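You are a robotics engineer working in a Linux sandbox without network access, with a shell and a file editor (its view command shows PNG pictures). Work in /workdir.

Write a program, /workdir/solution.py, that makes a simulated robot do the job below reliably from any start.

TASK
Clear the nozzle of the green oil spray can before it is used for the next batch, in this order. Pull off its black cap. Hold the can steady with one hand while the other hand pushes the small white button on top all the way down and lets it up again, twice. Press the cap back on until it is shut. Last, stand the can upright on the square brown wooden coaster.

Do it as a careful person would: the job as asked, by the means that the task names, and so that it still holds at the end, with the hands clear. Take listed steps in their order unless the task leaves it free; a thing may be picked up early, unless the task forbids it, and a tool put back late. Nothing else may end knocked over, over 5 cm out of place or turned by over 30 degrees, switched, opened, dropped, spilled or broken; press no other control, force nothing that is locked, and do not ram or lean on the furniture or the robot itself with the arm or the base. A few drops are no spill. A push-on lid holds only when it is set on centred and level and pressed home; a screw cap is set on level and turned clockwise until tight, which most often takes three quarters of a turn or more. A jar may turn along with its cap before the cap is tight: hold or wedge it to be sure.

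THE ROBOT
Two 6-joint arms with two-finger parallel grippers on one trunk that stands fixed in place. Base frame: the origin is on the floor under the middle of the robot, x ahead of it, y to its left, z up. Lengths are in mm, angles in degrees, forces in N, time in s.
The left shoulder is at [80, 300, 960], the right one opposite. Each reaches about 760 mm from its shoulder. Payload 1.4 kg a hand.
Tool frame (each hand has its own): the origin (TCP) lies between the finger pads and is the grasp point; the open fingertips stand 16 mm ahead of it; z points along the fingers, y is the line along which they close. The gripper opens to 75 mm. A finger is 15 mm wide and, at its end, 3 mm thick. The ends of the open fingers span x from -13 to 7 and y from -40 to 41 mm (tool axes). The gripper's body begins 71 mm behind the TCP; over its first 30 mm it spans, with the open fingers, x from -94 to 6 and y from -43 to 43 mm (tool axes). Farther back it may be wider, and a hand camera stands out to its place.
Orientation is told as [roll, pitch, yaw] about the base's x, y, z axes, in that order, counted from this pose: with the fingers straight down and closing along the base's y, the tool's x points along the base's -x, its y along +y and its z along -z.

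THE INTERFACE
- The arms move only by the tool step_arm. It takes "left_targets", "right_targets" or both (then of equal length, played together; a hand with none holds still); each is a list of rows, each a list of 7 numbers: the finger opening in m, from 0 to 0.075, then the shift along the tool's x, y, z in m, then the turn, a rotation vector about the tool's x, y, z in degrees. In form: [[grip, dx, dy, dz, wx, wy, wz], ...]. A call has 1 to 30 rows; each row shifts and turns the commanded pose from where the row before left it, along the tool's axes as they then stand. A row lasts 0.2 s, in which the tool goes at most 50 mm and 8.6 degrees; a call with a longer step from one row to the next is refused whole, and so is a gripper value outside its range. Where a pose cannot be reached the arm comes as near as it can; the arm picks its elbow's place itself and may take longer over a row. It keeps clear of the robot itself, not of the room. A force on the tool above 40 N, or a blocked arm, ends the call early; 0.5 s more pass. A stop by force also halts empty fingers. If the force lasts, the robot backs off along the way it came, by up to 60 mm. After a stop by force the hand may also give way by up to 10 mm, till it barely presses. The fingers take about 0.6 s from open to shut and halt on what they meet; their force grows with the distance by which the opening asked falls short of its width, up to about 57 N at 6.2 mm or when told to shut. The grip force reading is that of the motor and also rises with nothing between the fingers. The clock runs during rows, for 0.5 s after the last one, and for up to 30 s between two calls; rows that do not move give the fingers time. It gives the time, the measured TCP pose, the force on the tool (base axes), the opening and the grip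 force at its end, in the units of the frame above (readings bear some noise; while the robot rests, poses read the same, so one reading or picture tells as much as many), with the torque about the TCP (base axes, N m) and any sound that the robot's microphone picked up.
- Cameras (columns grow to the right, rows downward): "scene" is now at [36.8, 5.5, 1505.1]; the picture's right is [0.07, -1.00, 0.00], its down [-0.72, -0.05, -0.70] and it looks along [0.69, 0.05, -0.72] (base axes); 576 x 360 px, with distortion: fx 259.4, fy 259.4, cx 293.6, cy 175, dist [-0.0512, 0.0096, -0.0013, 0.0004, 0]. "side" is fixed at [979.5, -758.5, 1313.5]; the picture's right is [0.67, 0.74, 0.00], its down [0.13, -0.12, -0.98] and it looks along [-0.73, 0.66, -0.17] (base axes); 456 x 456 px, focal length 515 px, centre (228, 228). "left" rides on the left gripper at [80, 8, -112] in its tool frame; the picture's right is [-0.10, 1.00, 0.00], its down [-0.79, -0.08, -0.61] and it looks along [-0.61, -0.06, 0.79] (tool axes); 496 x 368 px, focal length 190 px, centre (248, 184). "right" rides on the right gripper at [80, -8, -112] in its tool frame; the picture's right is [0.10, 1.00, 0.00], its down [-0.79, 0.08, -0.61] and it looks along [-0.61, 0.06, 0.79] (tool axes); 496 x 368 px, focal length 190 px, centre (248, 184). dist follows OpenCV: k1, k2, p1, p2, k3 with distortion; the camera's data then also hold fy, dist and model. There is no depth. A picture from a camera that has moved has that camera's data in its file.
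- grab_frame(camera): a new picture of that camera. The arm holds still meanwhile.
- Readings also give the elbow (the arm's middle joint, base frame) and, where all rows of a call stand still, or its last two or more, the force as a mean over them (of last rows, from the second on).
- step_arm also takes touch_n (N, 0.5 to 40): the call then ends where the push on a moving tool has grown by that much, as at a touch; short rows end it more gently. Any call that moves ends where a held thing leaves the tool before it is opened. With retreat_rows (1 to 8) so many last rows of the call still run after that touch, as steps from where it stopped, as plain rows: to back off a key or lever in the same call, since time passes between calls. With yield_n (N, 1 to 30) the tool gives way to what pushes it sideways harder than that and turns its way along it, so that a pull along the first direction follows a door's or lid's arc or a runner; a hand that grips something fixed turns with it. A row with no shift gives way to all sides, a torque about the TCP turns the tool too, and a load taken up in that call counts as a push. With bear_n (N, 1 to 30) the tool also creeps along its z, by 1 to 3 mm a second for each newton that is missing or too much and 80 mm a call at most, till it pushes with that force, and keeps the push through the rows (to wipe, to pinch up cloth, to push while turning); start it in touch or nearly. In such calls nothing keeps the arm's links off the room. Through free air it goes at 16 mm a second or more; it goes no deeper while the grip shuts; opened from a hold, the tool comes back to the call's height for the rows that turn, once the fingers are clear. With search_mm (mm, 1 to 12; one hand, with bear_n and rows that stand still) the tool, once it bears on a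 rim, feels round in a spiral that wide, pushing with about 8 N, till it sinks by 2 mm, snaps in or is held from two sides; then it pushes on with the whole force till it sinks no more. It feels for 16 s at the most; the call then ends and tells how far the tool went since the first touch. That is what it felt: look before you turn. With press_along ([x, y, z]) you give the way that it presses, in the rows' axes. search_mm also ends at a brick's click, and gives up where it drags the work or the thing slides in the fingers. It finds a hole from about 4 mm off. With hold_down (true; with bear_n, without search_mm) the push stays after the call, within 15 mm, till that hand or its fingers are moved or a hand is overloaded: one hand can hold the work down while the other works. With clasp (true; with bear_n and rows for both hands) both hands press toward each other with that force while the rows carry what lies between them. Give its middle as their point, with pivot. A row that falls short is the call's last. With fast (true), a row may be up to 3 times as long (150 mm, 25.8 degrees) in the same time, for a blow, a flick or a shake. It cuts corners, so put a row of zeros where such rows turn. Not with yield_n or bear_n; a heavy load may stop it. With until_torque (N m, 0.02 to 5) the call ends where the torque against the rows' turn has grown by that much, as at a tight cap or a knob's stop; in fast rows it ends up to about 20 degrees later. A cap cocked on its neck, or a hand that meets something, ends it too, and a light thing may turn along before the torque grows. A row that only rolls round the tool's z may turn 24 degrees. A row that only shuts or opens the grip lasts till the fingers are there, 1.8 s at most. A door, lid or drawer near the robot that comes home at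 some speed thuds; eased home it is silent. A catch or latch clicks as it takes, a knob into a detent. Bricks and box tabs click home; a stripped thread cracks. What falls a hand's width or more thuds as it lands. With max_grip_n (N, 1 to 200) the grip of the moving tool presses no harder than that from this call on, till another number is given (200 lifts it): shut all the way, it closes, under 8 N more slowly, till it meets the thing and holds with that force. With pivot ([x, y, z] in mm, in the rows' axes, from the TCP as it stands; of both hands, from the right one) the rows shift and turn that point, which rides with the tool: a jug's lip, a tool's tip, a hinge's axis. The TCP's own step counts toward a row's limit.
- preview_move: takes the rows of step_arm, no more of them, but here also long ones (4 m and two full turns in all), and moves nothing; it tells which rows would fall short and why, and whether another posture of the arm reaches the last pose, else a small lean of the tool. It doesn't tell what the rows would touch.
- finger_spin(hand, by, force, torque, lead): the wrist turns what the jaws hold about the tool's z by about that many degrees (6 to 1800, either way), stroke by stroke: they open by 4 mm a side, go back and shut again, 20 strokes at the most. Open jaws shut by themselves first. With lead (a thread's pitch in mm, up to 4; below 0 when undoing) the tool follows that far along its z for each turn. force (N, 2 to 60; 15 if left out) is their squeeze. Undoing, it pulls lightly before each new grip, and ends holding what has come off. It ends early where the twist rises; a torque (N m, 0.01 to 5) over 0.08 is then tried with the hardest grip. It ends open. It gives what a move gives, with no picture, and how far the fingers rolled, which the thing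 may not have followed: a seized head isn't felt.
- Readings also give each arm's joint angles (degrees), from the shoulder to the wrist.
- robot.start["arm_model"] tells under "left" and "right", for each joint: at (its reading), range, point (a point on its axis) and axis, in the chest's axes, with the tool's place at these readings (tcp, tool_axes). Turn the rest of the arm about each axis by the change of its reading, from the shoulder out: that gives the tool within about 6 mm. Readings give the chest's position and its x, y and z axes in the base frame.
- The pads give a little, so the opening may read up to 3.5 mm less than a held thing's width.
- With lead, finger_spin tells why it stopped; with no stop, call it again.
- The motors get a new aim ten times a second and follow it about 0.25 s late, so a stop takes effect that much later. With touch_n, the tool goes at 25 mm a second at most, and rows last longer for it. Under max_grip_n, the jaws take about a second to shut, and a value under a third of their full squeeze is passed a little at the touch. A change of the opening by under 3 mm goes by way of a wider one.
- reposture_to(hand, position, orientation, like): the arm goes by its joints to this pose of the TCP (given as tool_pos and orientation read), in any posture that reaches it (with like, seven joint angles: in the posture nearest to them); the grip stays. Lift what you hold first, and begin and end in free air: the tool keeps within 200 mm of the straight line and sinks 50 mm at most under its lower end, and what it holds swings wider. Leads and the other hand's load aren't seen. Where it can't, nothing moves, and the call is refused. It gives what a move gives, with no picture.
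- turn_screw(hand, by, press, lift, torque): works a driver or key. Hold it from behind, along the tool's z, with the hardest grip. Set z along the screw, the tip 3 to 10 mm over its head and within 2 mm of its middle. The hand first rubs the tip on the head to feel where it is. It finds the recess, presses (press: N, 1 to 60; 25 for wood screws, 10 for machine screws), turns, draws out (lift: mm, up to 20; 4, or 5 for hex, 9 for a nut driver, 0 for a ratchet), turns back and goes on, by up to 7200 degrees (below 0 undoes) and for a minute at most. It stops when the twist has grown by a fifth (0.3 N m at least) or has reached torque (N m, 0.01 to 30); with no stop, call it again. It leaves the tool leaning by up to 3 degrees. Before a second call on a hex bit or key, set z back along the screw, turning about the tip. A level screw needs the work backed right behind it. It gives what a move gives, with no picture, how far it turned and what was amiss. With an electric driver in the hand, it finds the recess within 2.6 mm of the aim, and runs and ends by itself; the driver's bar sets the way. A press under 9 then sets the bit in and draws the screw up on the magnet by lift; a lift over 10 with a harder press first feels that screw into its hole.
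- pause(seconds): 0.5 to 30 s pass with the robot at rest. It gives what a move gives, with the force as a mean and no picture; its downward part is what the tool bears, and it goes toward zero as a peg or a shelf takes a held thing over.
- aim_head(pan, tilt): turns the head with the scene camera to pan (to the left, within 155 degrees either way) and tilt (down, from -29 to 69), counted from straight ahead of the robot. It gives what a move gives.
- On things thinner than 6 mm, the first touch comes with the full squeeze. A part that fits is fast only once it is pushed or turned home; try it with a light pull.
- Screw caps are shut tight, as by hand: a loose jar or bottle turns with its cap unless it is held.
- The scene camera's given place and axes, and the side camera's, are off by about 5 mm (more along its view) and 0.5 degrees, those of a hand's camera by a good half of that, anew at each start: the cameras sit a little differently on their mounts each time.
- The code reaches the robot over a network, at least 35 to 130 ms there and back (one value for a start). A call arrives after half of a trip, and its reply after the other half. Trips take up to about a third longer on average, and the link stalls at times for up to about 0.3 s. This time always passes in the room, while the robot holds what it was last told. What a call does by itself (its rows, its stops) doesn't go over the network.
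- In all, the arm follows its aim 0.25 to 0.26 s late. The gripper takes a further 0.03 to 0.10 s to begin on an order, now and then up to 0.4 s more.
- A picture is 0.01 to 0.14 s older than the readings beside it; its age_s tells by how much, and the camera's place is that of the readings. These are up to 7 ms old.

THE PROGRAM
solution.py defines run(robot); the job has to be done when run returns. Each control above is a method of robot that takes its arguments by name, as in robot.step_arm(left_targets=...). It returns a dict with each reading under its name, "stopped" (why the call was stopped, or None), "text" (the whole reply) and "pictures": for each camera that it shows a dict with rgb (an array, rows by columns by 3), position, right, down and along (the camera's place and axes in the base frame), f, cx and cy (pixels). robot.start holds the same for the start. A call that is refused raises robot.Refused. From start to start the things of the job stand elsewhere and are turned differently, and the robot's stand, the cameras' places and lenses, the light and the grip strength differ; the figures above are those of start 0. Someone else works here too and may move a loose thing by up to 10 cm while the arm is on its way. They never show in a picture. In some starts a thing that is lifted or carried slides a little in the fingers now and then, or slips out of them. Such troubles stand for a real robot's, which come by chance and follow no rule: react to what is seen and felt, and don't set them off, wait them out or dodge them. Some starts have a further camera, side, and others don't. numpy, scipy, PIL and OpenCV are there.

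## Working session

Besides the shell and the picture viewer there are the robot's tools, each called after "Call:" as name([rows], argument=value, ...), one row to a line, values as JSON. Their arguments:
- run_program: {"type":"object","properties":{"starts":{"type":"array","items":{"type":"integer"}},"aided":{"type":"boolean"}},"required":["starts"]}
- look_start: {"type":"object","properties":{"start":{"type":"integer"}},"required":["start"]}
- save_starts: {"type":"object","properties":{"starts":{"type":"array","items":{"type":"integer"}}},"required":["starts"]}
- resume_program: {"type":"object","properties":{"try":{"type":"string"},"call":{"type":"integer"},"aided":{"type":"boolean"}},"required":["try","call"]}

Start 0 reads:
t: 0.0
left_tool_pos: [305.9, 302.5, 1033.5]
left_orientation: [0.4, -0.2, 0.1]
left_force: [0.3, -0.1, 0.4]
left_wrist_torque: [-0.01, -0.02, -0.01]
left_gripper_width: 75.1
left_finger_force: 0.1
left_joint angles: [-0.3, 4.7, 0.0, 87.4, 87.6, 90.4, -0.2]
left_elbow: [102.0, 300.0, 1223.0]
right_tool_pos: [237.7, -461.1, 1034.2]
right_orientation: [0.1, -0.4, -0.4]
right_force: [0.2, -0.7, -1.1]
right_wrist_torque: [0.03, 0.01, 0.0]
right_gripper_width: 75.1
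right_finger_force: 0.0
right_joint angles: [-36.2, 1.4, 0.0, 90.7, 87.7, 89.7, -35.9]
right_elbow: [81.0, -315.1, 1224.1]
chest position: [0.0, -0.1, 959.9]
chest axes: [[1.0, 0.0, 0.0], [0.0, 1.0, 0.0], [0.0, 0.0, 1.0]]
head pan, tilt: [3.8, 46.0]
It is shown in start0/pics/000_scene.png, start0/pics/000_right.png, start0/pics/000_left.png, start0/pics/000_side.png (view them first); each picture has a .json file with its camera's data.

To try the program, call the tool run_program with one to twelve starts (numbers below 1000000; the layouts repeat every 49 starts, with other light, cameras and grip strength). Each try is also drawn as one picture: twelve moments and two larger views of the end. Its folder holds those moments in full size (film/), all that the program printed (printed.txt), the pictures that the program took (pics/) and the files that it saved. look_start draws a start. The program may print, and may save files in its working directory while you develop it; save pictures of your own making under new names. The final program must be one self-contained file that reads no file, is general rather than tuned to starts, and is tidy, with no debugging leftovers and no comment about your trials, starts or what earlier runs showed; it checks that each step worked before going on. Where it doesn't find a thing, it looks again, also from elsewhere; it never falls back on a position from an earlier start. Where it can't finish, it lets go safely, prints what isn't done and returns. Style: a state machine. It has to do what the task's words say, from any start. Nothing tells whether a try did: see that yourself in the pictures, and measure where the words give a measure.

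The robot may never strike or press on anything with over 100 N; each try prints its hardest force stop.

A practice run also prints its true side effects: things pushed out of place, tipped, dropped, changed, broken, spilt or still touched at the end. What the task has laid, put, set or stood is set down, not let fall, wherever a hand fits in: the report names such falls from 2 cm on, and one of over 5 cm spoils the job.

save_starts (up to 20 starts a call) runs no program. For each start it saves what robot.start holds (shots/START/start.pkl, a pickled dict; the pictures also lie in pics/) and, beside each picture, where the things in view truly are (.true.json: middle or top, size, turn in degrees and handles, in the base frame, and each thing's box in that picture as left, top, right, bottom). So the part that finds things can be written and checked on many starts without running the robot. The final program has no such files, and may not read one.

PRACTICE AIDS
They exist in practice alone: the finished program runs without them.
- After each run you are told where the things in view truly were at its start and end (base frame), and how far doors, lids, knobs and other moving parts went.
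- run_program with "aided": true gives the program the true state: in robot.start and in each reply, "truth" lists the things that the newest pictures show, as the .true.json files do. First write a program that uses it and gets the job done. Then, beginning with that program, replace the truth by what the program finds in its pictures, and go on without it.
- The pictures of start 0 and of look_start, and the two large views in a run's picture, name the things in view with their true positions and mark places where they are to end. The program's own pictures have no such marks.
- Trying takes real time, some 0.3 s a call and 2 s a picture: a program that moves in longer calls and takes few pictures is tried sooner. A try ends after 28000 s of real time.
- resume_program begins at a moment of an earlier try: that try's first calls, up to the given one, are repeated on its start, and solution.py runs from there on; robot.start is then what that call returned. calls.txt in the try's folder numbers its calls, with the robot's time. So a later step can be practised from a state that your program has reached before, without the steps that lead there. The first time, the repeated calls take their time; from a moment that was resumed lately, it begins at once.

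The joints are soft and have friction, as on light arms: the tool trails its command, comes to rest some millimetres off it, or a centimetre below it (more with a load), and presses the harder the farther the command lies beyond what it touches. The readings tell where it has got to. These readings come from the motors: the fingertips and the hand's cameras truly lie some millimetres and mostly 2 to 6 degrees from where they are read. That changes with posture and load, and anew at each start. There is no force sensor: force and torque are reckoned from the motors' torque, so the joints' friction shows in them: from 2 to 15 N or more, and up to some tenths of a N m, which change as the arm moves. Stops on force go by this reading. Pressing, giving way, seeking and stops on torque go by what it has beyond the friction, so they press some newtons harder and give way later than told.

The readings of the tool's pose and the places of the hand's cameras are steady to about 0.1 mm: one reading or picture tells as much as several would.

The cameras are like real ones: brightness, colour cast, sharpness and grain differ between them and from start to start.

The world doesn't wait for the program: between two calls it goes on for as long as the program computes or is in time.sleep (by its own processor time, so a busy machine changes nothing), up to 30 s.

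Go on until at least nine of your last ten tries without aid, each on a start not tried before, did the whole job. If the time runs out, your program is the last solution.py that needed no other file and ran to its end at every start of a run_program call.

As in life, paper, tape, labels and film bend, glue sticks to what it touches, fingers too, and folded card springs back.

```bash
cd /workdir; ls -laR . | head -50; for f in start0/pics/*.json; do echo $f; cat $f; echo; done; nproc; free -g; python3 -c "import cv2, scipy, numpy, sys; print(cv2.__version__, scipy.__version__, numpy.__version__, sys.version)"; pip list 2>/dev/null
```

```text
.:
total 16
drwxr-xr-x  4 agent agent 4096 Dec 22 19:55 .
drwxr-xr-x 22 root  root  4096 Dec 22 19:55 ..
drwxr-xr-x  2 agent agent 4096 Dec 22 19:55 pics
drwxr-xr-x  3 agent agent 4096 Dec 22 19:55 start0

./pics:
total 8
drwxr-xr-x 2 agent agent 4096 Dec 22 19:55 .
drwxr-xr-x 4 agent agent 4096 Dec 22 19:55 ..

./start0:
total 12
drwxr-xr-x 3 agent agent 4096 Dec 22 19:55 .
drwxr-xr-x 4 agent agent 4096 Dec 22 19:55 ..
drwxr-xr-x 2 agent agent 4096 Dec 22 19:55 pics

./start0/pics:
total 1100
drwxr-xr-x 2 agent agent   4096 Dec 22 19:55 .
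drwxr-xr-x 3 agent agent   4096 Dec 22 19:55 ..
-rw-r--r-- 1 agent agent    196 Jan  1  1970 000_left.json
-rw-r--r-- 1 agent agent 246249 Jan  1  1970 000_left.png
-rw-r--r-- 1 agent agent    197 Jan  1  1970 000_right.json
-rw-r--r-- 1 agent agent 267420 Jan  1  1970 000_right.png
-rw-r--r-- 1 agent agent    272 Jan  1  1970 000_scene.json
-rw-r--r-- 1 agent agent 329263 Jan  1  1970 000_scene.png
-rw-r--r-- 1 agent agent    191 Jan  1  1970 000_side.json
-rw-r--r-- 1 agent agent 248227 Jan  1  1970 000_side.png
start0/pics/000_left.json
{"position": [225.8, 309.8, 1144.6], "right": [0.0987, 0.9951, 0.0064], "down": [0.784, -0.0817, 0.6153], "along": [0.6129, -0.0557, -0.7882], "f": 190.3, "cx": 248.0, "cy": 184.0, "age_s": 0.035}
start0/pics/000_right.json
{"position": [157.9, -468.2, 1145.2], "right": [-0.0889, 0.9961, 0.0011], "down": [0.7834, 0.0692, 0.6177], "along": [0.6152, 0.0558, -0.7864], "f": 190.3, "cx": 248.0, "cy": 184.0, "age_s": 0.038}
start0/pics/000_scene.json
{"position": [36.8, 5.5, 1505.1], "right": [0.0664, -0.9978, 0.0], "down": [-0.7173, -0.0477, -0.6951], "along": [0.6936, 0.0461, -0.7189], "f": 259.4, "cx": 293.6, "cy": 175.0, "fy": 259.4, "dist": [-0.0512, 0.0096, -0.0013, 0.0004, 0], "model": "radial", "age_s": 0.036}
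start0/pics/000_side.json
{"position": [979.5, -758.5, 1313.5], "right": [0.668, 0.7441, 0.0], "down": [0.1283, -0.1152, -0.985], "along": [-0.733, 0.658, -0.1724], "f": 515.0, "cx": 228.0, "cy": 228.0, "age_s": 0.02}
2
               total        used        free      shared  buff/cache   available
Mem:               3           0           3           0           0           3
Swap:              0           0           0
4.12.0 1.16.1 2.3.5 3.13.15 (main, Aug  5 2026, 12:25:43) [GCC 15.3.0]
```

View /workdir/start0/pics/000_scene.png

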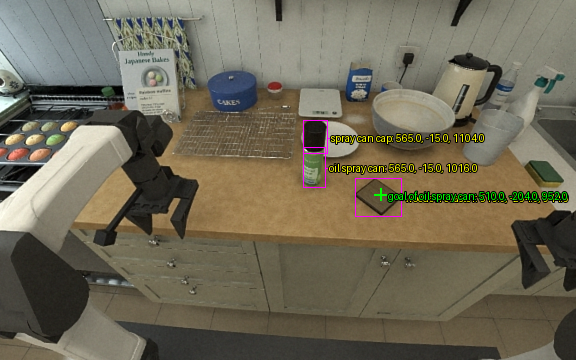

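View /workdir/start0/pics/000_right.png

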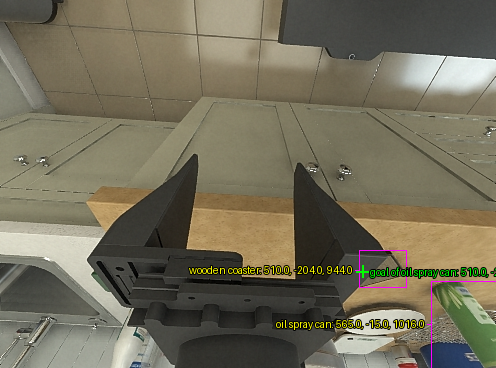

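View /workdir/start0/pics/000_left.png

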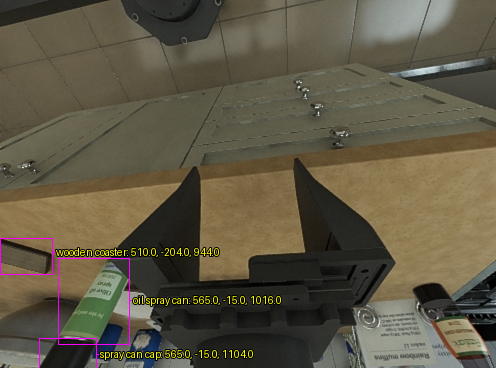

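View /workdir/start0/pics/000_side.png

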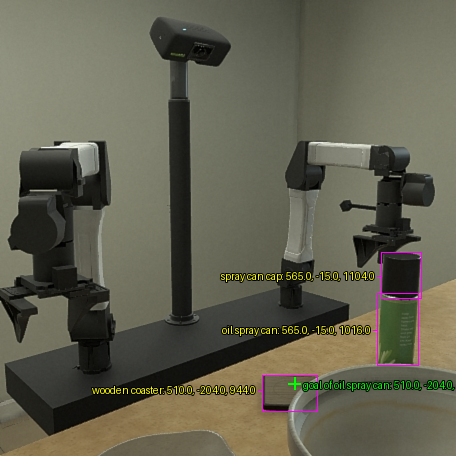

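Call:
save_starts(starts=[0,1,2,3,4,5,6,7,8,9,10,11,12,13,14,15,16,17,18,19])

```text
shots/0: start.pkl, pics/000_scene.true.json, pics/000_right.true.json, pics/000_left.true.json, pics/000_side.true.json
shots/1: start.pkl, pics/000_scene.true.json, pics/000_right.true.json, pics/000_left.true.json, pics/000_side.true.json
shots/2: start.pkl, pics/000_scene.true.json, pics/000_right.true.json, pics/000_left.true.json, pics/000_side.true.json
shots/3: start.pkl, pics/000_scene.true.json, pics/000_right.true.json, pics/000_left.true.json, pics/000_side.true.json
shots/4: start.pkl, pics/000_scene.true.json, pics/000_right.true.json, pics/000_left.true.json, pics/000_side.true.json
shots/5: start.pkl, pics/000_scene.true.json, pics/000_right.true.json, pics/000_left.true.json, pics/000_side.true.json
shots/6: start.pkl, pics/000_scene.true.json, pics/000_right.true.json, pics/000_left.true.json, pics/000_side.true.json
shots/7: start.pkl, pics/000_scene.true.json, pics/000_right.true.json, pics/000_left.true.json, pics/000_side.true.json
shots/8: start.pkl, pics/000_scene.true.json, pics/000_right.true.json, pics/000_left.true.json, pics/000_side.true.json
shots/9: start.pkl, pics/000_scene.true.json, pics/000_right.true.json, pics/000_left.true.json, pics/000_side.true.json
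shots/10: start.pkl, pics/000_scene.true.json, pics/000_right.true.json, pics/000_left.true.json, pics/000_side.true.json
shots/11: start.pkl, pics/000_scene.true.json, pics/000_right.true.json, pics/000_left.true.json, pics/000_side.true.json
shots/12: start.pkl, pics/000_scene.true.json, pics/000_right.true.json, pics/000_left.true.json, pics/000_side.true.json
shots/13: start.pkl, pics/000_scene.true.json, pics/000_right.true.json, pics/000_left.true.json, pics/000_side.true.json
shots/14: start.pkl, pics/000_scene.true.json, pics/000_right.true.json, pics/000_left.true.json, pics/000_side.true.json
shots/15: start.pkl, pics/000_scene.true.json, pics/000_right.true.json, pics/000_left.true.json, pics/000_side.true.json
shots/16: start.pkl, pics/000_scene.true.json, pics/000_right.true.json, pics/000_left.true.json, pics/000_side.true.json
shots/17: start.pkl, pics/000_scene.true.json, pics/000_right.true.json, pics/000_left.true.json, pics/000_side.true.json
shots/18: start.pkl, pics/000_scene.true.json, pics/000_right.true.json, pics/000_left.true.json, pics/000_side.true.json
shots/19: start.pkl, pics/000_scene.true.json, pics/000_right.true.json, pics/000_left.true.json, pics/000_side.true.json
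```

```bash
cd /workdir; ls shots/0 shots/0/pics; cat shots/0/pics/000_scene.true.json; echo; python3 -c "
import pickle
d=pickle.load(open('shots/0/start.pkl','rb'))
for k,v in d.items():
    if k=='pictures':
        for c,p in v.items(): print(c,{a:(b.shape if hasattr(b,'shape') and a=='rgb' else b) for a,b in p.items()})
    else: print(k,':',v)
"
```

```text
shots/0:
pics
start.pkl

shots/0/pics:
000_left.json
000_left.png
000_left.true.json
000_right.json
000_right.png
000_right.true.json
000_scene.json
000_scene.png
000_scene.true.json
000_side.json
000_side.png
000_side.true.json
{"time_s": 0.0, "things": [{"name": "oil spray can", "centre": [565.0, -15.0, 1016.0], "size": [56.0, 56.0, 152.0], "yaw": -90.0, "tilt": 0, "foot_top_z": [940.0, 1092.0], "box": [303, 147, 325, 187]}, {"name": "wooden coaster", "centre": [510.0, -204.0, 944.0], "size": [94.0, 94.0, 9.0], "yaw": -46.0, "tilt": 0, "foot_top_z": [940.0, 949.0], "box": [355, 178, 401, 216]}, {"name": "spray can cap", "centre": [565.0, -15.0, 1104.0], "size": [58.0, 57.0, 62.0], "yaw": -90.0, "tilt": 0, "foot_top_z": [1073.0, 1135.0], "box": [303, 120, 327, 153]}]}
stopped : None
text : t: 0.0
left_tool_pos: [305.9, 302.5, 1033.5]
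left_orientation: [0.4, -0.2, 0.1]
left_force: [0.3, -0.1, 0.4]
left_wrist_torque: [-0.01, -0.02, -0.01]
left_gripper_width: 75.1
left_finger_force: 0.1
left_joint angles: [-0.3, 4.7, 0.0, 87.4, 87.6, 90.4, -0.2]
left_elbow: [102.0, 300.0, 1223.0]
right_tool_pos: [237.7, -461.1, 1034.2]
right_orientation: [0.1, -0.4, -0.4]
right_force: [0.2, -0.7, -1.1]
right_wrist_torque: [0.03, 0.01, 0.0]
right_gripper_width: 75.1
right_finger_force: 0.0
right_joint angles: [-36.2, 1.4, 0.0, 90.7, 87.7, 89.7, -35.9]
right_elbow: [81.0, -315.1, 1224.1]
chest position: [0.0, -0.1, 959.9]
chest axes: [[1.0, 0.0, 0.0], [0.0, 1.0, 0.0], [0.0, 0.0, 1.0]]
head pan, tilt: [3.8, 46.0]
t : 0.0
left_tool_pos : [305.9, 302.5, 1033.5]
left_orientation : [0.4, -0.2, 0.1]
left_force : [0.3, -0.1, 0.4]
left_wrist_torque : [-0.01, -0.02, -0.01]
left_gripper_width : 75.1
left_finger_force : 0.1
left_joint angles : [-0.3, 4.7, 0.0, 87.4, 87.6, 90.4, -0.2]
left_elbow : [102.0, 300.0, 1223.0]
right_tool_pos : [237.7, -461.1, 1034.2]
right_orientation : [0.1, -0.4, -0.4]
right_force : [0.2, -0.7, -1.1]
right_wrist_torque : [0.03, 0.01, 0.0]
right_gripper_width : 75.1
right_finger_force : 0.0
right_joint angles : [-36.2, 1.4, 0.0, 90.7, 87.7, 89.7, -35.9]
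right_elbow : [81.0, -315.1, 1224.1]
chest position : [0.0, -0.1, 959.9]
chest axes : [[1.0, 0.0, 0.0], [0.0, 1.0, 0.0], [0.0, 0.0, 1.0]]
head pan, tilt : [3.8, 46.0]
scene {'position': array([  36.8,    5.5, 1505.1]), 'right': array([ 0.0664, -0.9978,  0.    ]), 'down': array([-0.7173, -0.0477, -0.6951]), 'along': array([ 0.6936,  0.0461, -0.7189]), 'f': 259.4, 'cx': 293.6, 'cy': 175.0, 'fy': 259.4, 'dist': array([-0.0512,  0.0096, -0.0013,  0.0004,  0.    ]), 'model': 'radial', 'age_s': 0.036, 'rgb': (360, 576, 3)}
right {'position': array([ 157.9, -468.2, 1145.2]), 'right': array([-0.0889,  0.9961,  0.0011]), 'down': array([0.7834, 0.0692, 0.6177]), 'along': array([ 0.6152,  0.0558, -0.7864]), 'f': 190.3, 'cx': 248.0, 'cy': 184.0, 'age_s': 0.038, 'rgb': (368, 496, 3)}
left {'position': array([ 225.8,  309.8, 1144.6]), 'right': array([0.0987, 0.9951, 0.0064]), 'down': array([ 0.784 , -0.0817,  0.6153]), 'along': array([ 0.6129, -0.0557, -0.7882]), 'f': 190.3, 'cx': 248.0, 'cy': 184.0, 'age_s': 0.035, 'rgb': (368, 496, 3)}
side {'position': array([ 979.5, -758.5, 1313.5]), 'right': array([0.668 , 0.7441, 0.    ]), 'down': array([ 0.1283, -0.1152, -0.985 ]), 'along': array([-0.733 ,  0.658 , -0.1724]), 'f': 515.0, 'cx': 228.0, 'cy': 228.0, 'age_s': 0.02, 'rgb': (456, 456, 3)}
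arm_model : {'left': {'at': [-0.29, 4.74, 0.0, 87.38, 87.64, 90.36, -0.24], 'range': [[-148.0, 173.0], [-88.0, 118.0], [0.0, 0.0], [2.0, 175.0], [-88.0, 88.0], [2.0, 178.0], [-118.0, 118.0]], 'point': [[60.0, 300.0, -40.9], [80.0, 300.1, 0.0], [80.0, 300.1, 0.0], [101.8, 300.2, 263.1], [348.9, 301.5, 314.0], [388.7, 301.7, 240.1], [349.3, 301.7, 204.7]], 'axis': [[0.0, 0.0, -1.0], [-0.0051, 1.0, 0.0], [0.0, 0.0, 0.0], [-0.0051, 1.0, 0.0], [-0.0051, 1.0, 0.0], [1.0, 0.0051, 0.0041], [-0.0041, -0.0062, 1.0]], 'slides': [False, False, False, False, False, False, False], 'tcp': [305.9, 302.5, 73.5], 'tool_axes': [[-1.0, -0.0009, -0.0041], [-0.0009, 1.0, 0.0062], [0.0041, 0.0062, -1.0]]}, 'right': {'at': [-36.24, 1.36, 0.0, 90.73, 87.69, 89.68, -35.86], 'range': [[-148.0, 173.0], [-88.0, 118.0], [0.0, 0.0], [2.0, 175.0], [-88.0, 88.0], [2.0, 178.0], [-118.0, 118.0]], 'point': [[60.0, -300.0, -40.9], [76.1, -311.8, 0.0], [76.1, -311.8, 0.0], [81.2, -315.5, 263.9], [280.4, -461.5, 315.0], [312.5, -485.1, 241.1], [280.9, -461.6, 205.7]], 'axis': [[0.0, 0.0, 1.0], [0.5911, 0.8066, 0.0], [0.0, 0.0, 0.0], [0.5911, 0.8066, 0.0], [0.5911, 0.8066, 0.0], [-0.8066, 0.5911, -0.0039], [0.0064, 0.0022, -1.0]], 'slides': [False, False, False, False, False, False, False], 'tcp': [237.7, -461.1, 74.4], 'tool_axes': [[-1.0, 0.0065, -0.0064], [0.0065, 1.0, 0.0022], [0.0064, 0.0022, -1.0]]}}
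```

Call:
save_starts(starts=[20,21,22,23,24,25,26,27,28,29,30,31,32,33,34,35,36,37,38,39])

```text
shots/20: start.pkl, pics/000_scene.true.json, pics/000_right.true.json, pics/000_left.true.json, pics/000_side.true.json
shots/21: start.pkl, pics/000_scene.true.json, pics/000_right.true.json, pics/000_left.true.json, pics/000_side.true.json
shots/22: start.pkl, pics/000_scene.true.json, pics/000_right.true.json, pics/000_left.true.json, pics/000_side.true.json
shots/23: start.pkl, pics/000_scene.true.json, pics/000_right.true.json, pics/000_left.true.json, pics/000_side.true.json
shots/24: start.pkl, pics/000_scene.true.json, pics/000_right.true.json, pics/000_left.true.json, pics/000_side.true.json
shots/25: start.pkl, pics/000_scene.true.json, pics/000_right.true.json, pics/000_left.true.json, pics/000_side.true.json
shots/26: start.pkl, pics/000_scene.true.json, pics/000_right.true.json, pics/000_left.true.json, pics/000_side.true.json
shots/27: start.pkl, pics/000_scene.true.json, pics/000_right.true.json, pics/000_left.true.json, pics/000_side.true.json
shots/28: start.pkl, pics/000_scene.true.json, pics/000_right.true.json, pics/000_left.true.json, pics/000_side.true.json
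shots/29: start.pkl, pics/000_scene.true.json, pics/000_right.true.json, pics/000_left.true.json, pics/000_side.true.json
shots/30: start.pkl, pics/000_scene.true.json, pics/000_right.true.json, pics/000_left.true.json, pics/000_side.true.json
shots/31: start.pkl, pics/000_scene.true.json, pics/000_right.true.json, pics/000_left.true.json, pics/000_side.true.json
shots/32: start.pkl, pics/000_scene.true.json, pics/000_right.true.json, pics/000_left.true.json, pics/000_side.true.json
shots/33: start.pkl, pics/000_scene.true.json, pics/000_right.true.json, pics/000_left.true.json, pics/000_side.true.json
shots/34: start.pkl, pics/000_scene.true.json, pics/000_right.true.json, pics/000_left.true.json, pics/000_side.true.json
shots/35: start.pkl, pics/000_scene.true.json, pics/000_right.true.json, pics/000_left.true.json, pics/000_side.true.json
shots/36: start.pkl, pics/000_scene.true.json, pics/000_right.true.json, pics/000_left.true.json, pics/000_side.true.json
shots/37: start.pkl, pics/000_scene.true.json, pics/000_right.true.json, pics/000_left.true.json, pics/000_side.true.json
shots/38: start.pkl, pics/000_scene.true.json, pics/000_right.true.json, pics/000_left.true.json, pics/000_side.true.json
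shots/39: start.pkl, pics/000_scene.true.json, pics/000_right.true.json, pics/000_left.true.json, pics/000_side.true.json
```

Call:
save_starts(starts=[40,41,42,43,44,45,46,47,48,49,50,51,52,53,54,55,56,57,58,59])

```text
shots/40: start.pkl, pics/000_scene.true.json, pics/000_right.true.json, pics/000_left.true.json, pics/000_side.true.json
shots/41: start.pkl, pics/000_scene.true.json, pics/000_right.true.json, pics/000_left.true.json, pics/000_side.true.json
shots/42: start.pkl, pics/000_scene.true.json, pics/000_right.true.json, pics/000_left.true.json, pics/000_side.true.json
shots/43: start.pkl, pics/000_scene.true.json, pics/000_right.true.json, pics/000_left.true.json, pics/000_side.true.json
shots/44: start.pkl, pics/000_scene.true.json, pics/000_right.true.json, pics/000_left.true.json, pics/000_side.true.json
shots/45: start.pkl, pics/000_scene.true.json, pics/000_right.true.json, pics/000_left.true.json, pics/000_side.true.json
shots/46: start.pkl, pics/000_scene.true.json, pics/000_right.true.json, pics/000_left.true.json, pics/000_side.true.json
shots/47: start.pkl, pics/000_scene.true.json, pics/000_right.true.json, pics/000_left.true.json, pics/000_side.true.json
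shots/48: start.pkl, pics/000_scene.true.json, pics/000_right.true.json, pics/000_left.true.json, pics/000_side.true.json
shots/49: start.pkl, pics/000_scene.true.json, pics/000_right.true.json, pics/000_left.true.json, pics/000_side.true.json
shots/50: start.pkl, pics/000_scene.true.json, pics/000_right.true.json, pics/000_left.true.json, pics/000_side.true.json
shots/51: start.pkl, pics/000_scene.true.json, pics/000_right.true.json, pics/000_left.true.json, pics/000_side.true.json
shots/52: start.pkl, pics/000_scene.true.json, pics/000_right.true.json, pics/000_left.true.json, pics/000_side.true.json
shots/53: start.pkl, pics/000_scene.true.json, pics/000_right.true.json, pics/000_left.true.json, pics/000_side.true.json
shots/54: start.pkl, pics/000_scene.true.json, pics/000_right.true.json, pics/000_left.true.json, pics/000_side.true.json
shots/55: start.pkl, pics/000_scene.true.json, pics/000_right.true.json, pics/000_left.true.json, pics/000_side.true.json
shots/56: start.pkl, pics/000_scene.true.json, pics/000_right.true.json, pics/000_left.true.json, pics/000_side.true.json
shots/57: start.pkl, pics/000_scene.true.json, pics/000_right.true.json, pics/000_left.true.json, pics/000_side.true.json
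shots/58: start.pkl, pics/000_scene.true.json, pics/000_right.true.json, pics/000_left.true.json, pics/000_side.true.json
shots/59: start.pkl, pics/000_scene.true.json, pics/000_right.true.json, pics/000_left.true.json, pics/000_side.true.json
```

```bash
cd /workdir; cat > tab.py <<'E'
import pickle,json,numpy as np
for s in range(60):
    d=pickle.load(open(f'shots/{s}/start.pkl','rb'))
    th={}
    for c in ['side','left','right','scene']:
        try:
            for t in json.load(open(f'shots/{s}/pics/000_{c}.true.json'))['things']: th[t['name']]=t
        except Exception as e: pass
    can=th.get('oil spray can');co=th.get('wooden coaster');cap=th.get('spray can cap')
    p=d['pictures']['scene']
    f=lambda t:(t['centre'],t['size'],t['yaw'],t['foot_top_z']) if t else None
    print(s,'can',f(can),'cap',cap['size'],cap['foot_top_z'],'co',f(co),'side' in d['pictures'],d['chest position'][2],p['rgb'].shape[:2],p['f'],d['head pan, tilt'], [k for k in th if k not in ('oil spray can','wooden coaster','spray can cap')])
E
python3 tab.py | sed 's/\.0\b//g'
```

```text
0 can ([565, -15, 1016], [56, 56, 152], -90, [940, 1092]) cap [58, 57, 62] [1073, 1135] co ([510, -204, 944], [94, 94, 9], -46, [940, 949]) True 959.9 (360, 576) 259.4 [3.8, 46] []
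1 can ([548, 131, 1016], [56, 56, 152], -132, [940, 1092]) cap [58, 57, 62] [1073, 1135] co ([553, -94, 944], [94, 94, 9], -90, [940, 949]) True 960.1 (360, 576) 262.3 [-1.6, 45.3] ['right baking cupboard door']
2 can ([568, 90, 1016], [56, 56, 152], -62, [940, 1092]) cap [58, 57, 62] [1073, 1135] co ([511, -225, 944], [94, 94, 9], -22, [940, 949]) True 959.9 (360, 576) 322.7 [5.1, 41.1] []
3 can ([466, 72, 1016], [56, 56, 152], -34, [940, 1092]) cap [58, 57, 62] [1073, 1135] co ([565, -168, 944], [94, 94, 9], -117, [940, 949]) True 960 (360, 576) 249.7 [-17.9, 40.6] []
4 can ([535, 204, 1016], [56, 56, 152], -109, [940, 1092]) cap [58, 57, 62] [1073, 1135] co ([481, -41, 944], [94, 94, 9], 40, [940, 949]) True 960 (360, 576) 303.3 [20.9, 46.8] []
5 can ([583, 135, 1016], [56, 56, 152], -60, [940, 1092]) cap [58, 57, 62] [1073, 1135] co ([661, -75, 944], [94, 94, 9], 141, [940, 949]) True 960.1 (360, 576) 290.3 [-6, 45.8] ['right baking cupboard door']
6 can ([506, 13, 1016], [56, 56, 152], -82, [940, 1092]) cap [58, 57, 62] [1073, 1135] co ([585, -300, 944], [94, 94, 9], 63, [940, 949]) True 959.9 (360, 576) 246.6 [-18.4, 54.7] ['right baking cupboard door']
7 can ([463, -118, 1016], [56, 56, 152], 73, [940, 1092]) cap [58, 57, 62] [1073, 1135] co ([423, -263, 944], [94, 94, 9], 26, [940, 949]) True 960 (360, 576) 299 [-22.9, 53.3] []
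8 can ([595, 150, 1016], [56, 56, 152], -14, [940, 1092]) cap [58, 57, 62] [1073, 1135] co ([660, -148, 944], [94, 94, 9], 46, [940, 949]) True 959.9 (360, 576) 289.2 [-7.9, 46.2] ['right baking cupboard door']Traceback (most recent call last):
  File "/workdir/tab.py", line 12, in <module>
    print(s,'can',f(can),'cap',cap['size'],cap['foot_top_z'],'co',f(co),'side' in d['pictures'],d['chest position'][2],p['rgb'].shape[:2],p['f'],d['head pan, tilt'], [k for k in th if k not in ('oil spray can','wooden coaster','spray can cap')])
                               ~~~^^^^^^^^
TypeError: 'NoneType' object is not subscriptable
```

```bash
cd /workdir; mkdir -p v; cat > mont.py <<'E'
import pickle,cv2,numpy as np,sys
def mont(ims,cols,path,w=None):
    H=max(i.shape[0] for i in ims);W=max(i.shape[1] for i in ims)
    rows=(len(ims)+cols-1)//cols
    M=np.zeros((rows*H,cols*W,3),np.uint8)
    for k,i in enumerate(ims):
        M[k//cols*H:k//cols*H+i.shape[0],k%cols*W:k%cols*W+i.shape[1]]=i
    if w: M=cv2.resize(M,(w,int(w*M.shape[0]/M.shape[1])),interpolation=cv2.INTER_AREA)
    cv2.imwrite(path,M)
if __name__=='__main__':
  for b in range(5):
    ims=[]
    for s in range(b*12,b*12+12):
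        d=pickle.load(open(f'shots/{s}/start.pkl','rb'))
        i=d['pictures']['scene']['rgb'][:,:,::-1].copy()
        cv2.putText(i,str(s),(5,25),0,0.8,(0,255,255),2)
        ims.append(i)
    mont(ims,3,f'v/m{b}.png')
E
python3 mont.py
```

```text
(no output)
```

View /workdir/v/m0.png

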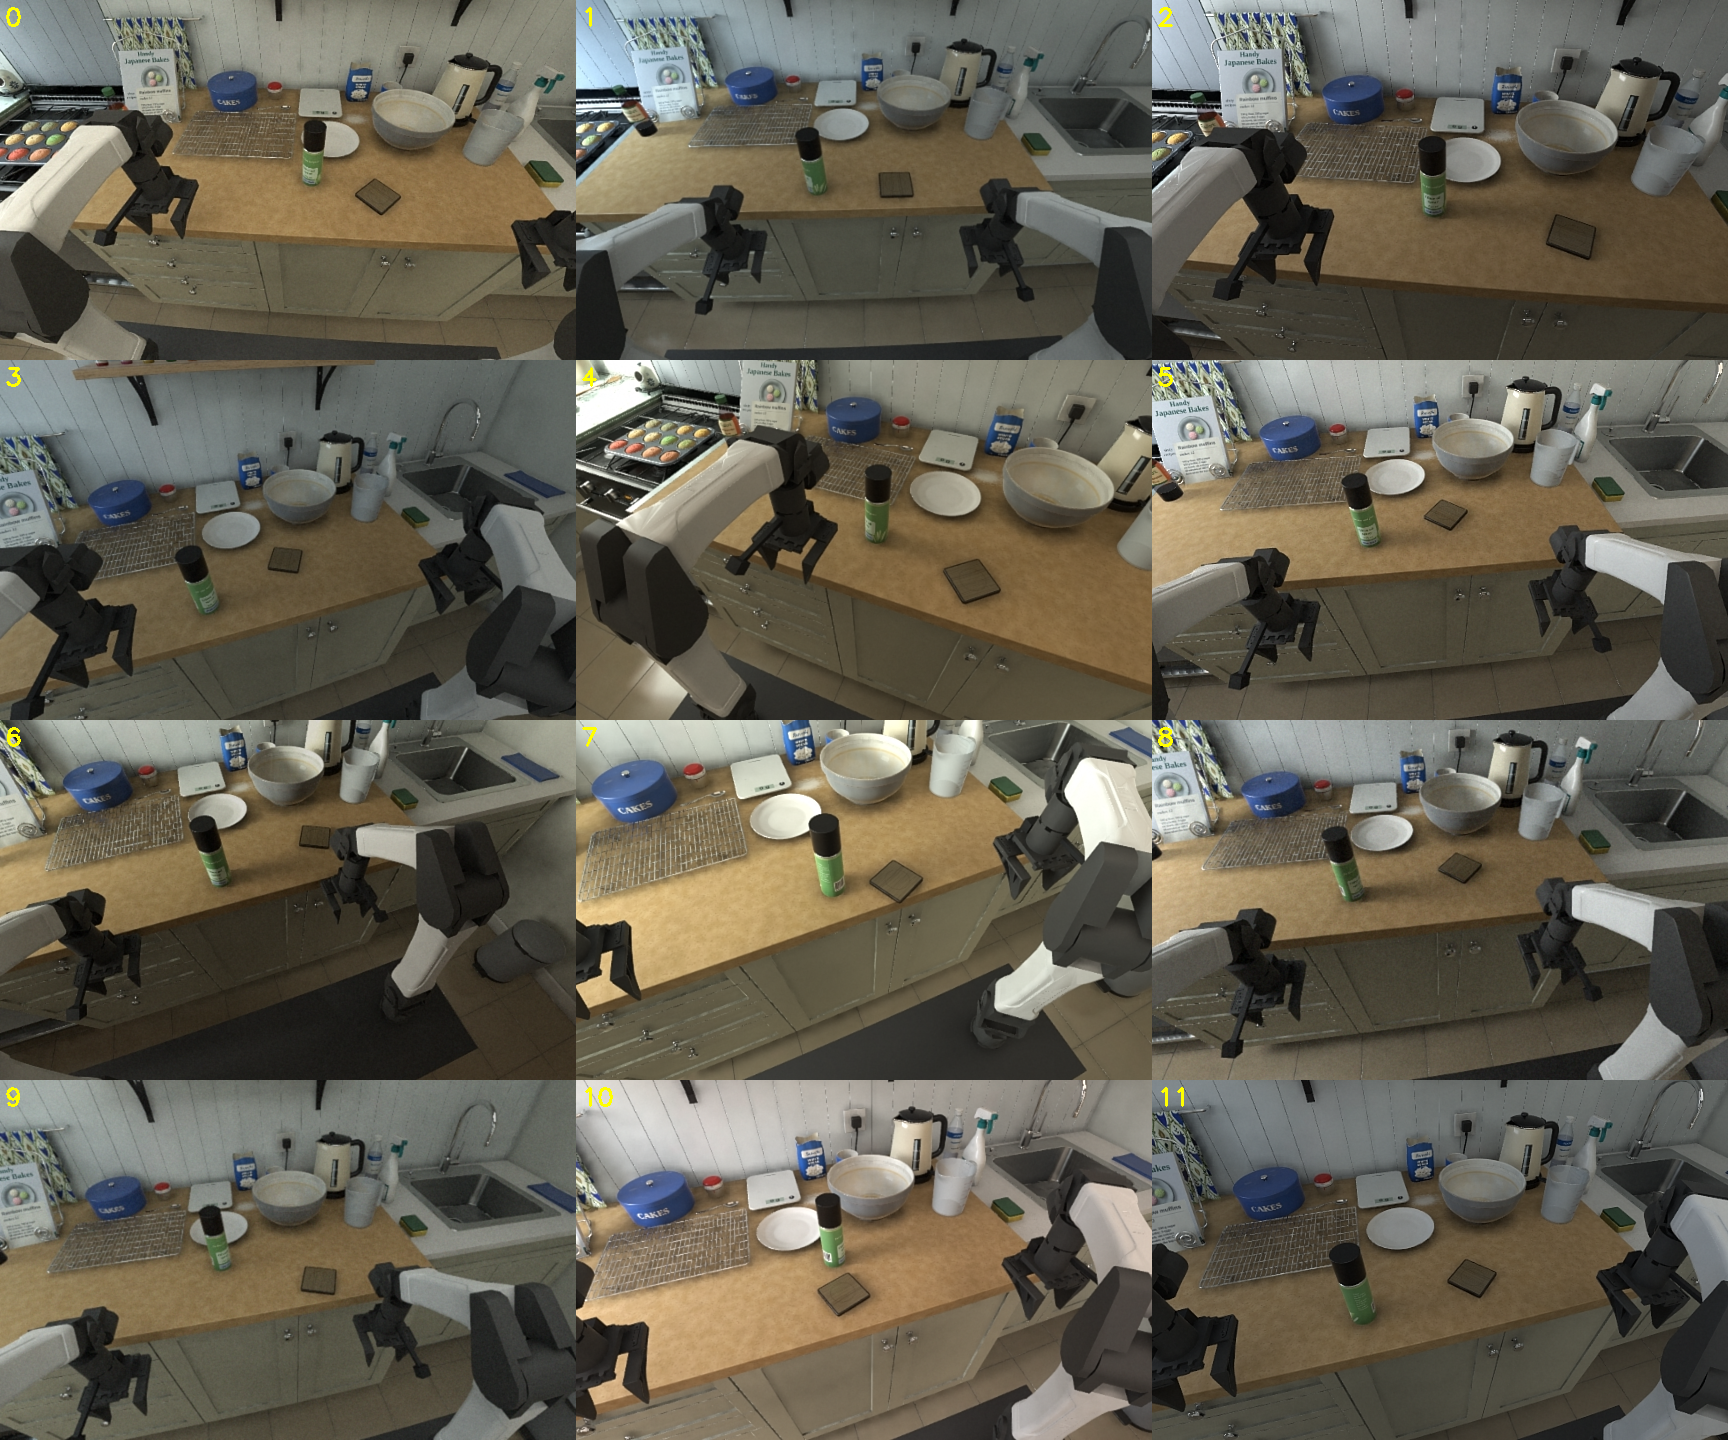

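```bash
cd /workdir; cat > tab.py <<'E'
import pickle,json,numpy as np
for s in range(60):
    d=pickle.load(open(f'shots/{s}/start.pkl','rb'))
    th={}
    for c in ['side','left','right','scene']:
        try:
            for t in json.load(open(f'shots/{s}/pics/000_{c}.true.json'))['things']: th[t['name']]=t
        except Exception as e: pass
    can=th.get('oil spray can');co=th.get('wooden coaster');cap=th.get('spray can cap')
    p=d['pictures']['scene']
    f=lambda t:(t['centre'],t['size'],t['yaw']) if t else None
    print(s,'can',f(can),'co',f(co),'side' in d['pictures'],p['f'],d['pictures']['left']['f'],d['pictures']['left']['rgb'].shape[:2],np.round(d['left_tool_pos']).astype(int),np.round(d['right_tool_pos']).astype(int), np.round(p['position']).astype(int))
E
python3 tab.py | sed 's/\.0\b//g; s/\[56, 56, 152\], //; s/\[94, 94, 9\], //'
```

```text
0 can ([565, -15, 1016], -90) co ([510, -204, 944], -46) True 259.4 190.3 (368, 496) [ 306  302 1034] [ 238 -461 1034] [  37    6 1505]
1 can ([548, 131, 1016], -132) co ([553, -94, 944], -90) True 262.3 190.3 (368, 496) [304 300 887] [ 303 -299  884] [  38   -2 1506]
2 can ([568, 90, 1016], -62) co ([511, -225, 944], -22) True 322.7 190.3 (368, 496) [ 305  300 1033] [ 237 -463 1035] [  41    8 1512]
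3 can ([466, 72, 1016], -34) co ([565, -168, 944], -117) True 249.7 190.3 (368, 496) [ 300  245 1034] [ 235 -460 1035] [  37  -27 1513]
4 can ([535, 204, 1016], -109) co ([481, -41, 944], 40) True 303.3 190.3 (368, 496) [ 306  300 1033] [ 237 -463 1034] [  31   29 1504]
5 can ([583, 135, 1016], -60) co ([661, -75, 944], 141) True 290.3 190.3 (368, 496) [306 300 885] [ 307 -299  884] [  37   -9 1505]
6 can ([506, 13, 1016], -82) co ([585, -300, 944], 63) True 246.6 190.3 (368, 496) [307 300 886] [ 308 -301  884] [  25  -24 1493]
7 can ([463, -118, 1016], 73) co ([423, -263, 944], 26) True 299 190.3 (368, 496) [ 310  300 1033] [ 235 -462 1034] [  24  -30 1495]
8 can ([595, 150, 1016], -14) co ([660, -148, 944], 46) True 289.2 190.3 (368, 496) [304 300 888] [ 307 -297  884] [  36  -11 1505]
9 can ([673, 70, 1016], -31) co ([546, -200, 944], 68) True 273.7 190.3 (368, 496) [307 300 885] [ 306 -301  884] [  39  -17 1512]
10 can ([592, -116, 1016], -8) co ([474, -108, 944], -161) True 294.6 190.3 (368, 496) [ 306  300 1033] [ 238 -462 1034] [  34  -27 1508]
11 can ([472, 54, 1016], 133) co ([515, -220, 944], -48) True 297.1 190.3 (368, 496) [ 306  300 1033] [ 237 -463 1035] [  36  -22 1509]
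12 can ([536, 198, 1016], -110) co ([562, -228, 944], -69) True 249.4 190.3 (368, 496) [305 300 884] [ 308 -302  884] [  41    9 1514]
13 can ([580, 110, 1016], -25) co ([592, -111, 944], 166) True 275.6 190.3 (368, 496) [303 302 889] [ 306 -298  885] [  38    5 1508]
14 can ([463, -78, 1016], 51) co ([430, -198, 944], -8) True 242.3 190.3 (368, 496) [ 306  300 1033] [ 237 -462 1034] [  33   13 1501]
15 can ([518, 116, 1016], 172) co ([484, -122, 944], -9) True 290 190.3 (368, 496) [307 299 885] [ 304 -302  884] [  28   17 1495]
16 can ([492, 29, 1016], 98) co ([539, -251, 944], -5) True 267.7 190.3 (368, 496) [308 301 886] [ 308 -303  884] [  22  -22 1490]
17 can ([425, 105, 1016], 81) co ([583, -131, 944], 93) True 306.1 190.3 (368, 496) [ 306  300 1033] [ 237 -462 1034] [  36    2 1504]
18 can ([602, -7, 1016], -102) co ([613, -122, 944], -57) True 306.9 190.3 (368, 496) [307 301 885] [ 306 -302  884] [  45   -1 1522]
19 can ([563, 194, 1016], -82) co ([476, -182, 944], -11) True 282.4 190.3 (368, 496) [ 306  302 1032] [ 236 -464 1035] [  39   22 1514]
20 can ([636, 211, 1016], 9) co ([535, -186, 944], 12) True 262 190.3 (368, 496) [306 300 885] [ 306 -298  884] [  41  -18 1516]
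21 can ([615, 145, 1016], 96) co ([631, -333, 944], 73) True 246 190.3 (368, 496) [306 299 885] [ 306 -300  885] [  44    3 1520]
22 can ([512, 77, 1016], -171) co ([584, -84, 944], 56) True 273 190.3 (368, 496) [307 300 885] [ 306 -298  884] [  39   14 1512]
23 can ([583, 157, 1016], 167) co ([534, -133, 944], 87) True 276.3 190.3 (368, 496) [ 306  300 1033] [ 236 -464 1035] [  38  -20 1512]
24 can ([609, 57, 1016], 15) co ([643, -84, 944], -179) True 248.2 190.3 (368, 496) [397 301 886] [ 398 -301  884] [  43  -29 1529]
25 can ([553, -64, 1016], -51) co ([482, -274, 944], -151) True 324.8 190.3 (368, 496) [ 237  463 1034] [ 236 -459 1035] [  28  -28 1500]
26 can ([550, 129, 1016], -161) co ([517, -108, 944], 80) True 251.1 190.3 (368, 496) [305 300 885] [ 306 -298  884] [  36   29 1512]
27 can ([474, -1, 1016], 162) co ([455, -262, 944], 132) True 304.8 190.3 (368, 496) [ 238  462 1034] [ 235 -461 1035] [  39  -18 1512]
28 can ([445, -5, 1016], -178) co ([572, -274, 944], -129) True 304.6 190.3 (368, 496) [ 306  301 1032] [ 236 -463 1034] [  39   -6 1508]
29 can ([583, 142, 1016], -60) co ([579, -54, 944], -86) True 287.1 190.3 (368, 496) [309 300 885] [ 307 -298  884] [  32   -8 1499]
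30 can ([569, 119, 1016], -16) co ([495, -93, 944], -98) True 265.1 190.3 (368, 496) [302 300 891] [ 307 -300  885] [  43  -12 1519]
31 can ([570, 26, 1016], -20) co ([459, -311, 944], 115) True 281.3 190.3 (368, 496) [ 293  376 1034] [ 237 -459 1034] [  29  -39 1508]
32 can ([550, -139, 1016], 25) co ([584, -301, 944], 78) True 257.9 190.3 (368, 496) [303 302 888] [ 308 -298  885] [  37  -37 1523]
33 can ([570, 131, 1016], -77) co ([621, -31, 944], -53) True 291.7 190.3 (368, 496) [302 299 887] [ 308 -301  884] [  33    4 1500]
34 can ([491, 101, 1016], 40) co ([503, -242, 944], 101) True 286.3 190.3 (368, 496) [302 303 890] [ 303 -300  884] [  31   -5 1497]
35 can ([584, 125, 1016], 115) co ([519, -67, 944], 50) True 243.4 190.3 (368, 496) [ 310  299 1033] [ 237 -463 1035] [  37  -19 1509]
36 can ([466, -35, 1016], 9) co ([429, -278, 944], 130) True 322.2 190.3 (368, 496) [ 303  300 1033] [ 236 -462 1034] [  37  -24 1511]
37 can ([544, 194, 1016], -20) co ([577, -154, 944], 83) True 323.8 190.3 (368, 496) [ 303  300 1032] [ 238 -461 1034] [  38   19 1510]
38 can ([604, 97, 1016], -136) co ([650, -102, 944], -149) True 268.6 190.3 (368, 496) [397 303 885] [ 394 -302  884] [  39   12 1510]
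39 can ([618, 242, 1016], -138) co ([646, -144, 944], 48) True 286.1 190.3 (368, 496) [307 300 886] [ 304 -302  885] [  35   15 1504]
40 can ([577, -93, 1016], 97) co ([544, -254, 944], -39) True 252.4 190.3 (368, 496) [ 306  298 1032] [ 238 -461 1034] [  31  -13 1498]
41 can ([493, 50, 1016], -12) co ([535, -188, 944], -148) True 313.3 190.3 (368, 496) [308 301 885] [ 306 -300  885] [  32  -20 1501]
42 can ([526, 163, 1016], -9) co ([520, -124, 944], -120) True 268.8 190.3 (368, 496) [ 306  302 1033] [ 237 -462 1034] [  33  -18 1502]
43 can ([554, 192, 1016], -23) co ([567, -167, 944], -28) True 266.3 190.3 (368, 496) [ 305  300 1033] [ 237 -463 1034] [  32   10 1499]
44 can ([599, 103, 1016], 66) co ([427, -152, 944], -59) True 258.8 190.3 (368, 496) [ 306  300 1033] [ 236 -464 1034] [  25  -26 1495]
45 can ([577, 86, 1016], -23) co ([479, -37, 944], -102) True 285.5 190.3 (368, 496) [307 300 885] [ 303 -301  884] [  34   17 1504]
46 can ([430, 125, 1016], -18) co ([404, -216, 944], -180) True 291.1 190.3 (368, 496) [ 305  302 1033] [ 237 -462 1034] [  29  -18 1497]
47 can ([596, 111, 1016], -142) co ([660, -214, 944], 160) True 292.2 190.3 (368, 496) [306 300 885] [ 306 -298  884] [  47   -8 1528]
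48 can ([578, 96, 1016], 121) co ([569, -211, 944], -148) True 318.3 190.3 (368, 496) [ 305  300 1033] [ 237 -462 1034] [  36  -13 1505]
49 can ([565, -15, 1016], -90) co ([510, -204, 944], -46) True 323.2 190.3 (368, 496) [ 306  300 1033] [ 238 -462 1034] [  32  -27 1504]
50 can ([548, 131, 1016], -132) co ([553, -94, 944], -90) True 247.2 190.3 (368, 496) [304 300 887] [ 303 -299  884] [  46   -3 1526]
51 can ([568, 90, 1016], -62) co ([511, -225, 944], -22) True 244 190.3 (368, 496) [ 305  302 1033] [ 237 -464 1035] [  41  -38 1520]
52 can ([466, 72, 1016], -34) co ([565, -168, 944], -117) True 288.6 190.3 (368, 496) [ 300  246 1034] [ 235 -460 1035] [  33   -6 1499]
53 can ([535, 204, 1016], -109) co ([481, -41, 944], 40) True 253.5 190.3 (368, 496) [ 306  300 1033] [ 237 -463 1034] [  41   -8 1514]
54 can ([583, 135, 1016], -60) co ([661, -75, 944], 141) True 258.1 190.3 (368, 496) [306 300 885] [ 306 -299  885] [  36   21 1508]
55 can ([506, 13, 1016], -82) co ([585, -300, 944], 63) True 313.8 190.3 (368, 496) [308 300 884] [ 308 -302  884] [  33  -27 1506]
56 can ([463, -118, 1016], 73) co ([423, -263, 944], 26) True 290.7 190.3 (368, 496) [ 310  300 1033] [ 235 -461 1034] [  27  -40 1505]
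57 can ([595, 150, 1016], -14) co ([660, -148, 944], 46) True 305.4 190.3 (368, 496) [304 303 888] [ 307 -297  885] [  37  -13 1506]
58 can ([673, 70, 1016], -31) co ([546, -200, 944], 68) True 252.5 190.3 (368, 496) [307 301 885] [ 306 -302  884] [  34    3 1501]
59 can ([592, -116, 1016], -8) co ([474, -108, 944], -161) True 277.7 190.3 (368, 496) [ 305  302 1033] [ 238 -462 1034] [  22  -47 1504]
```

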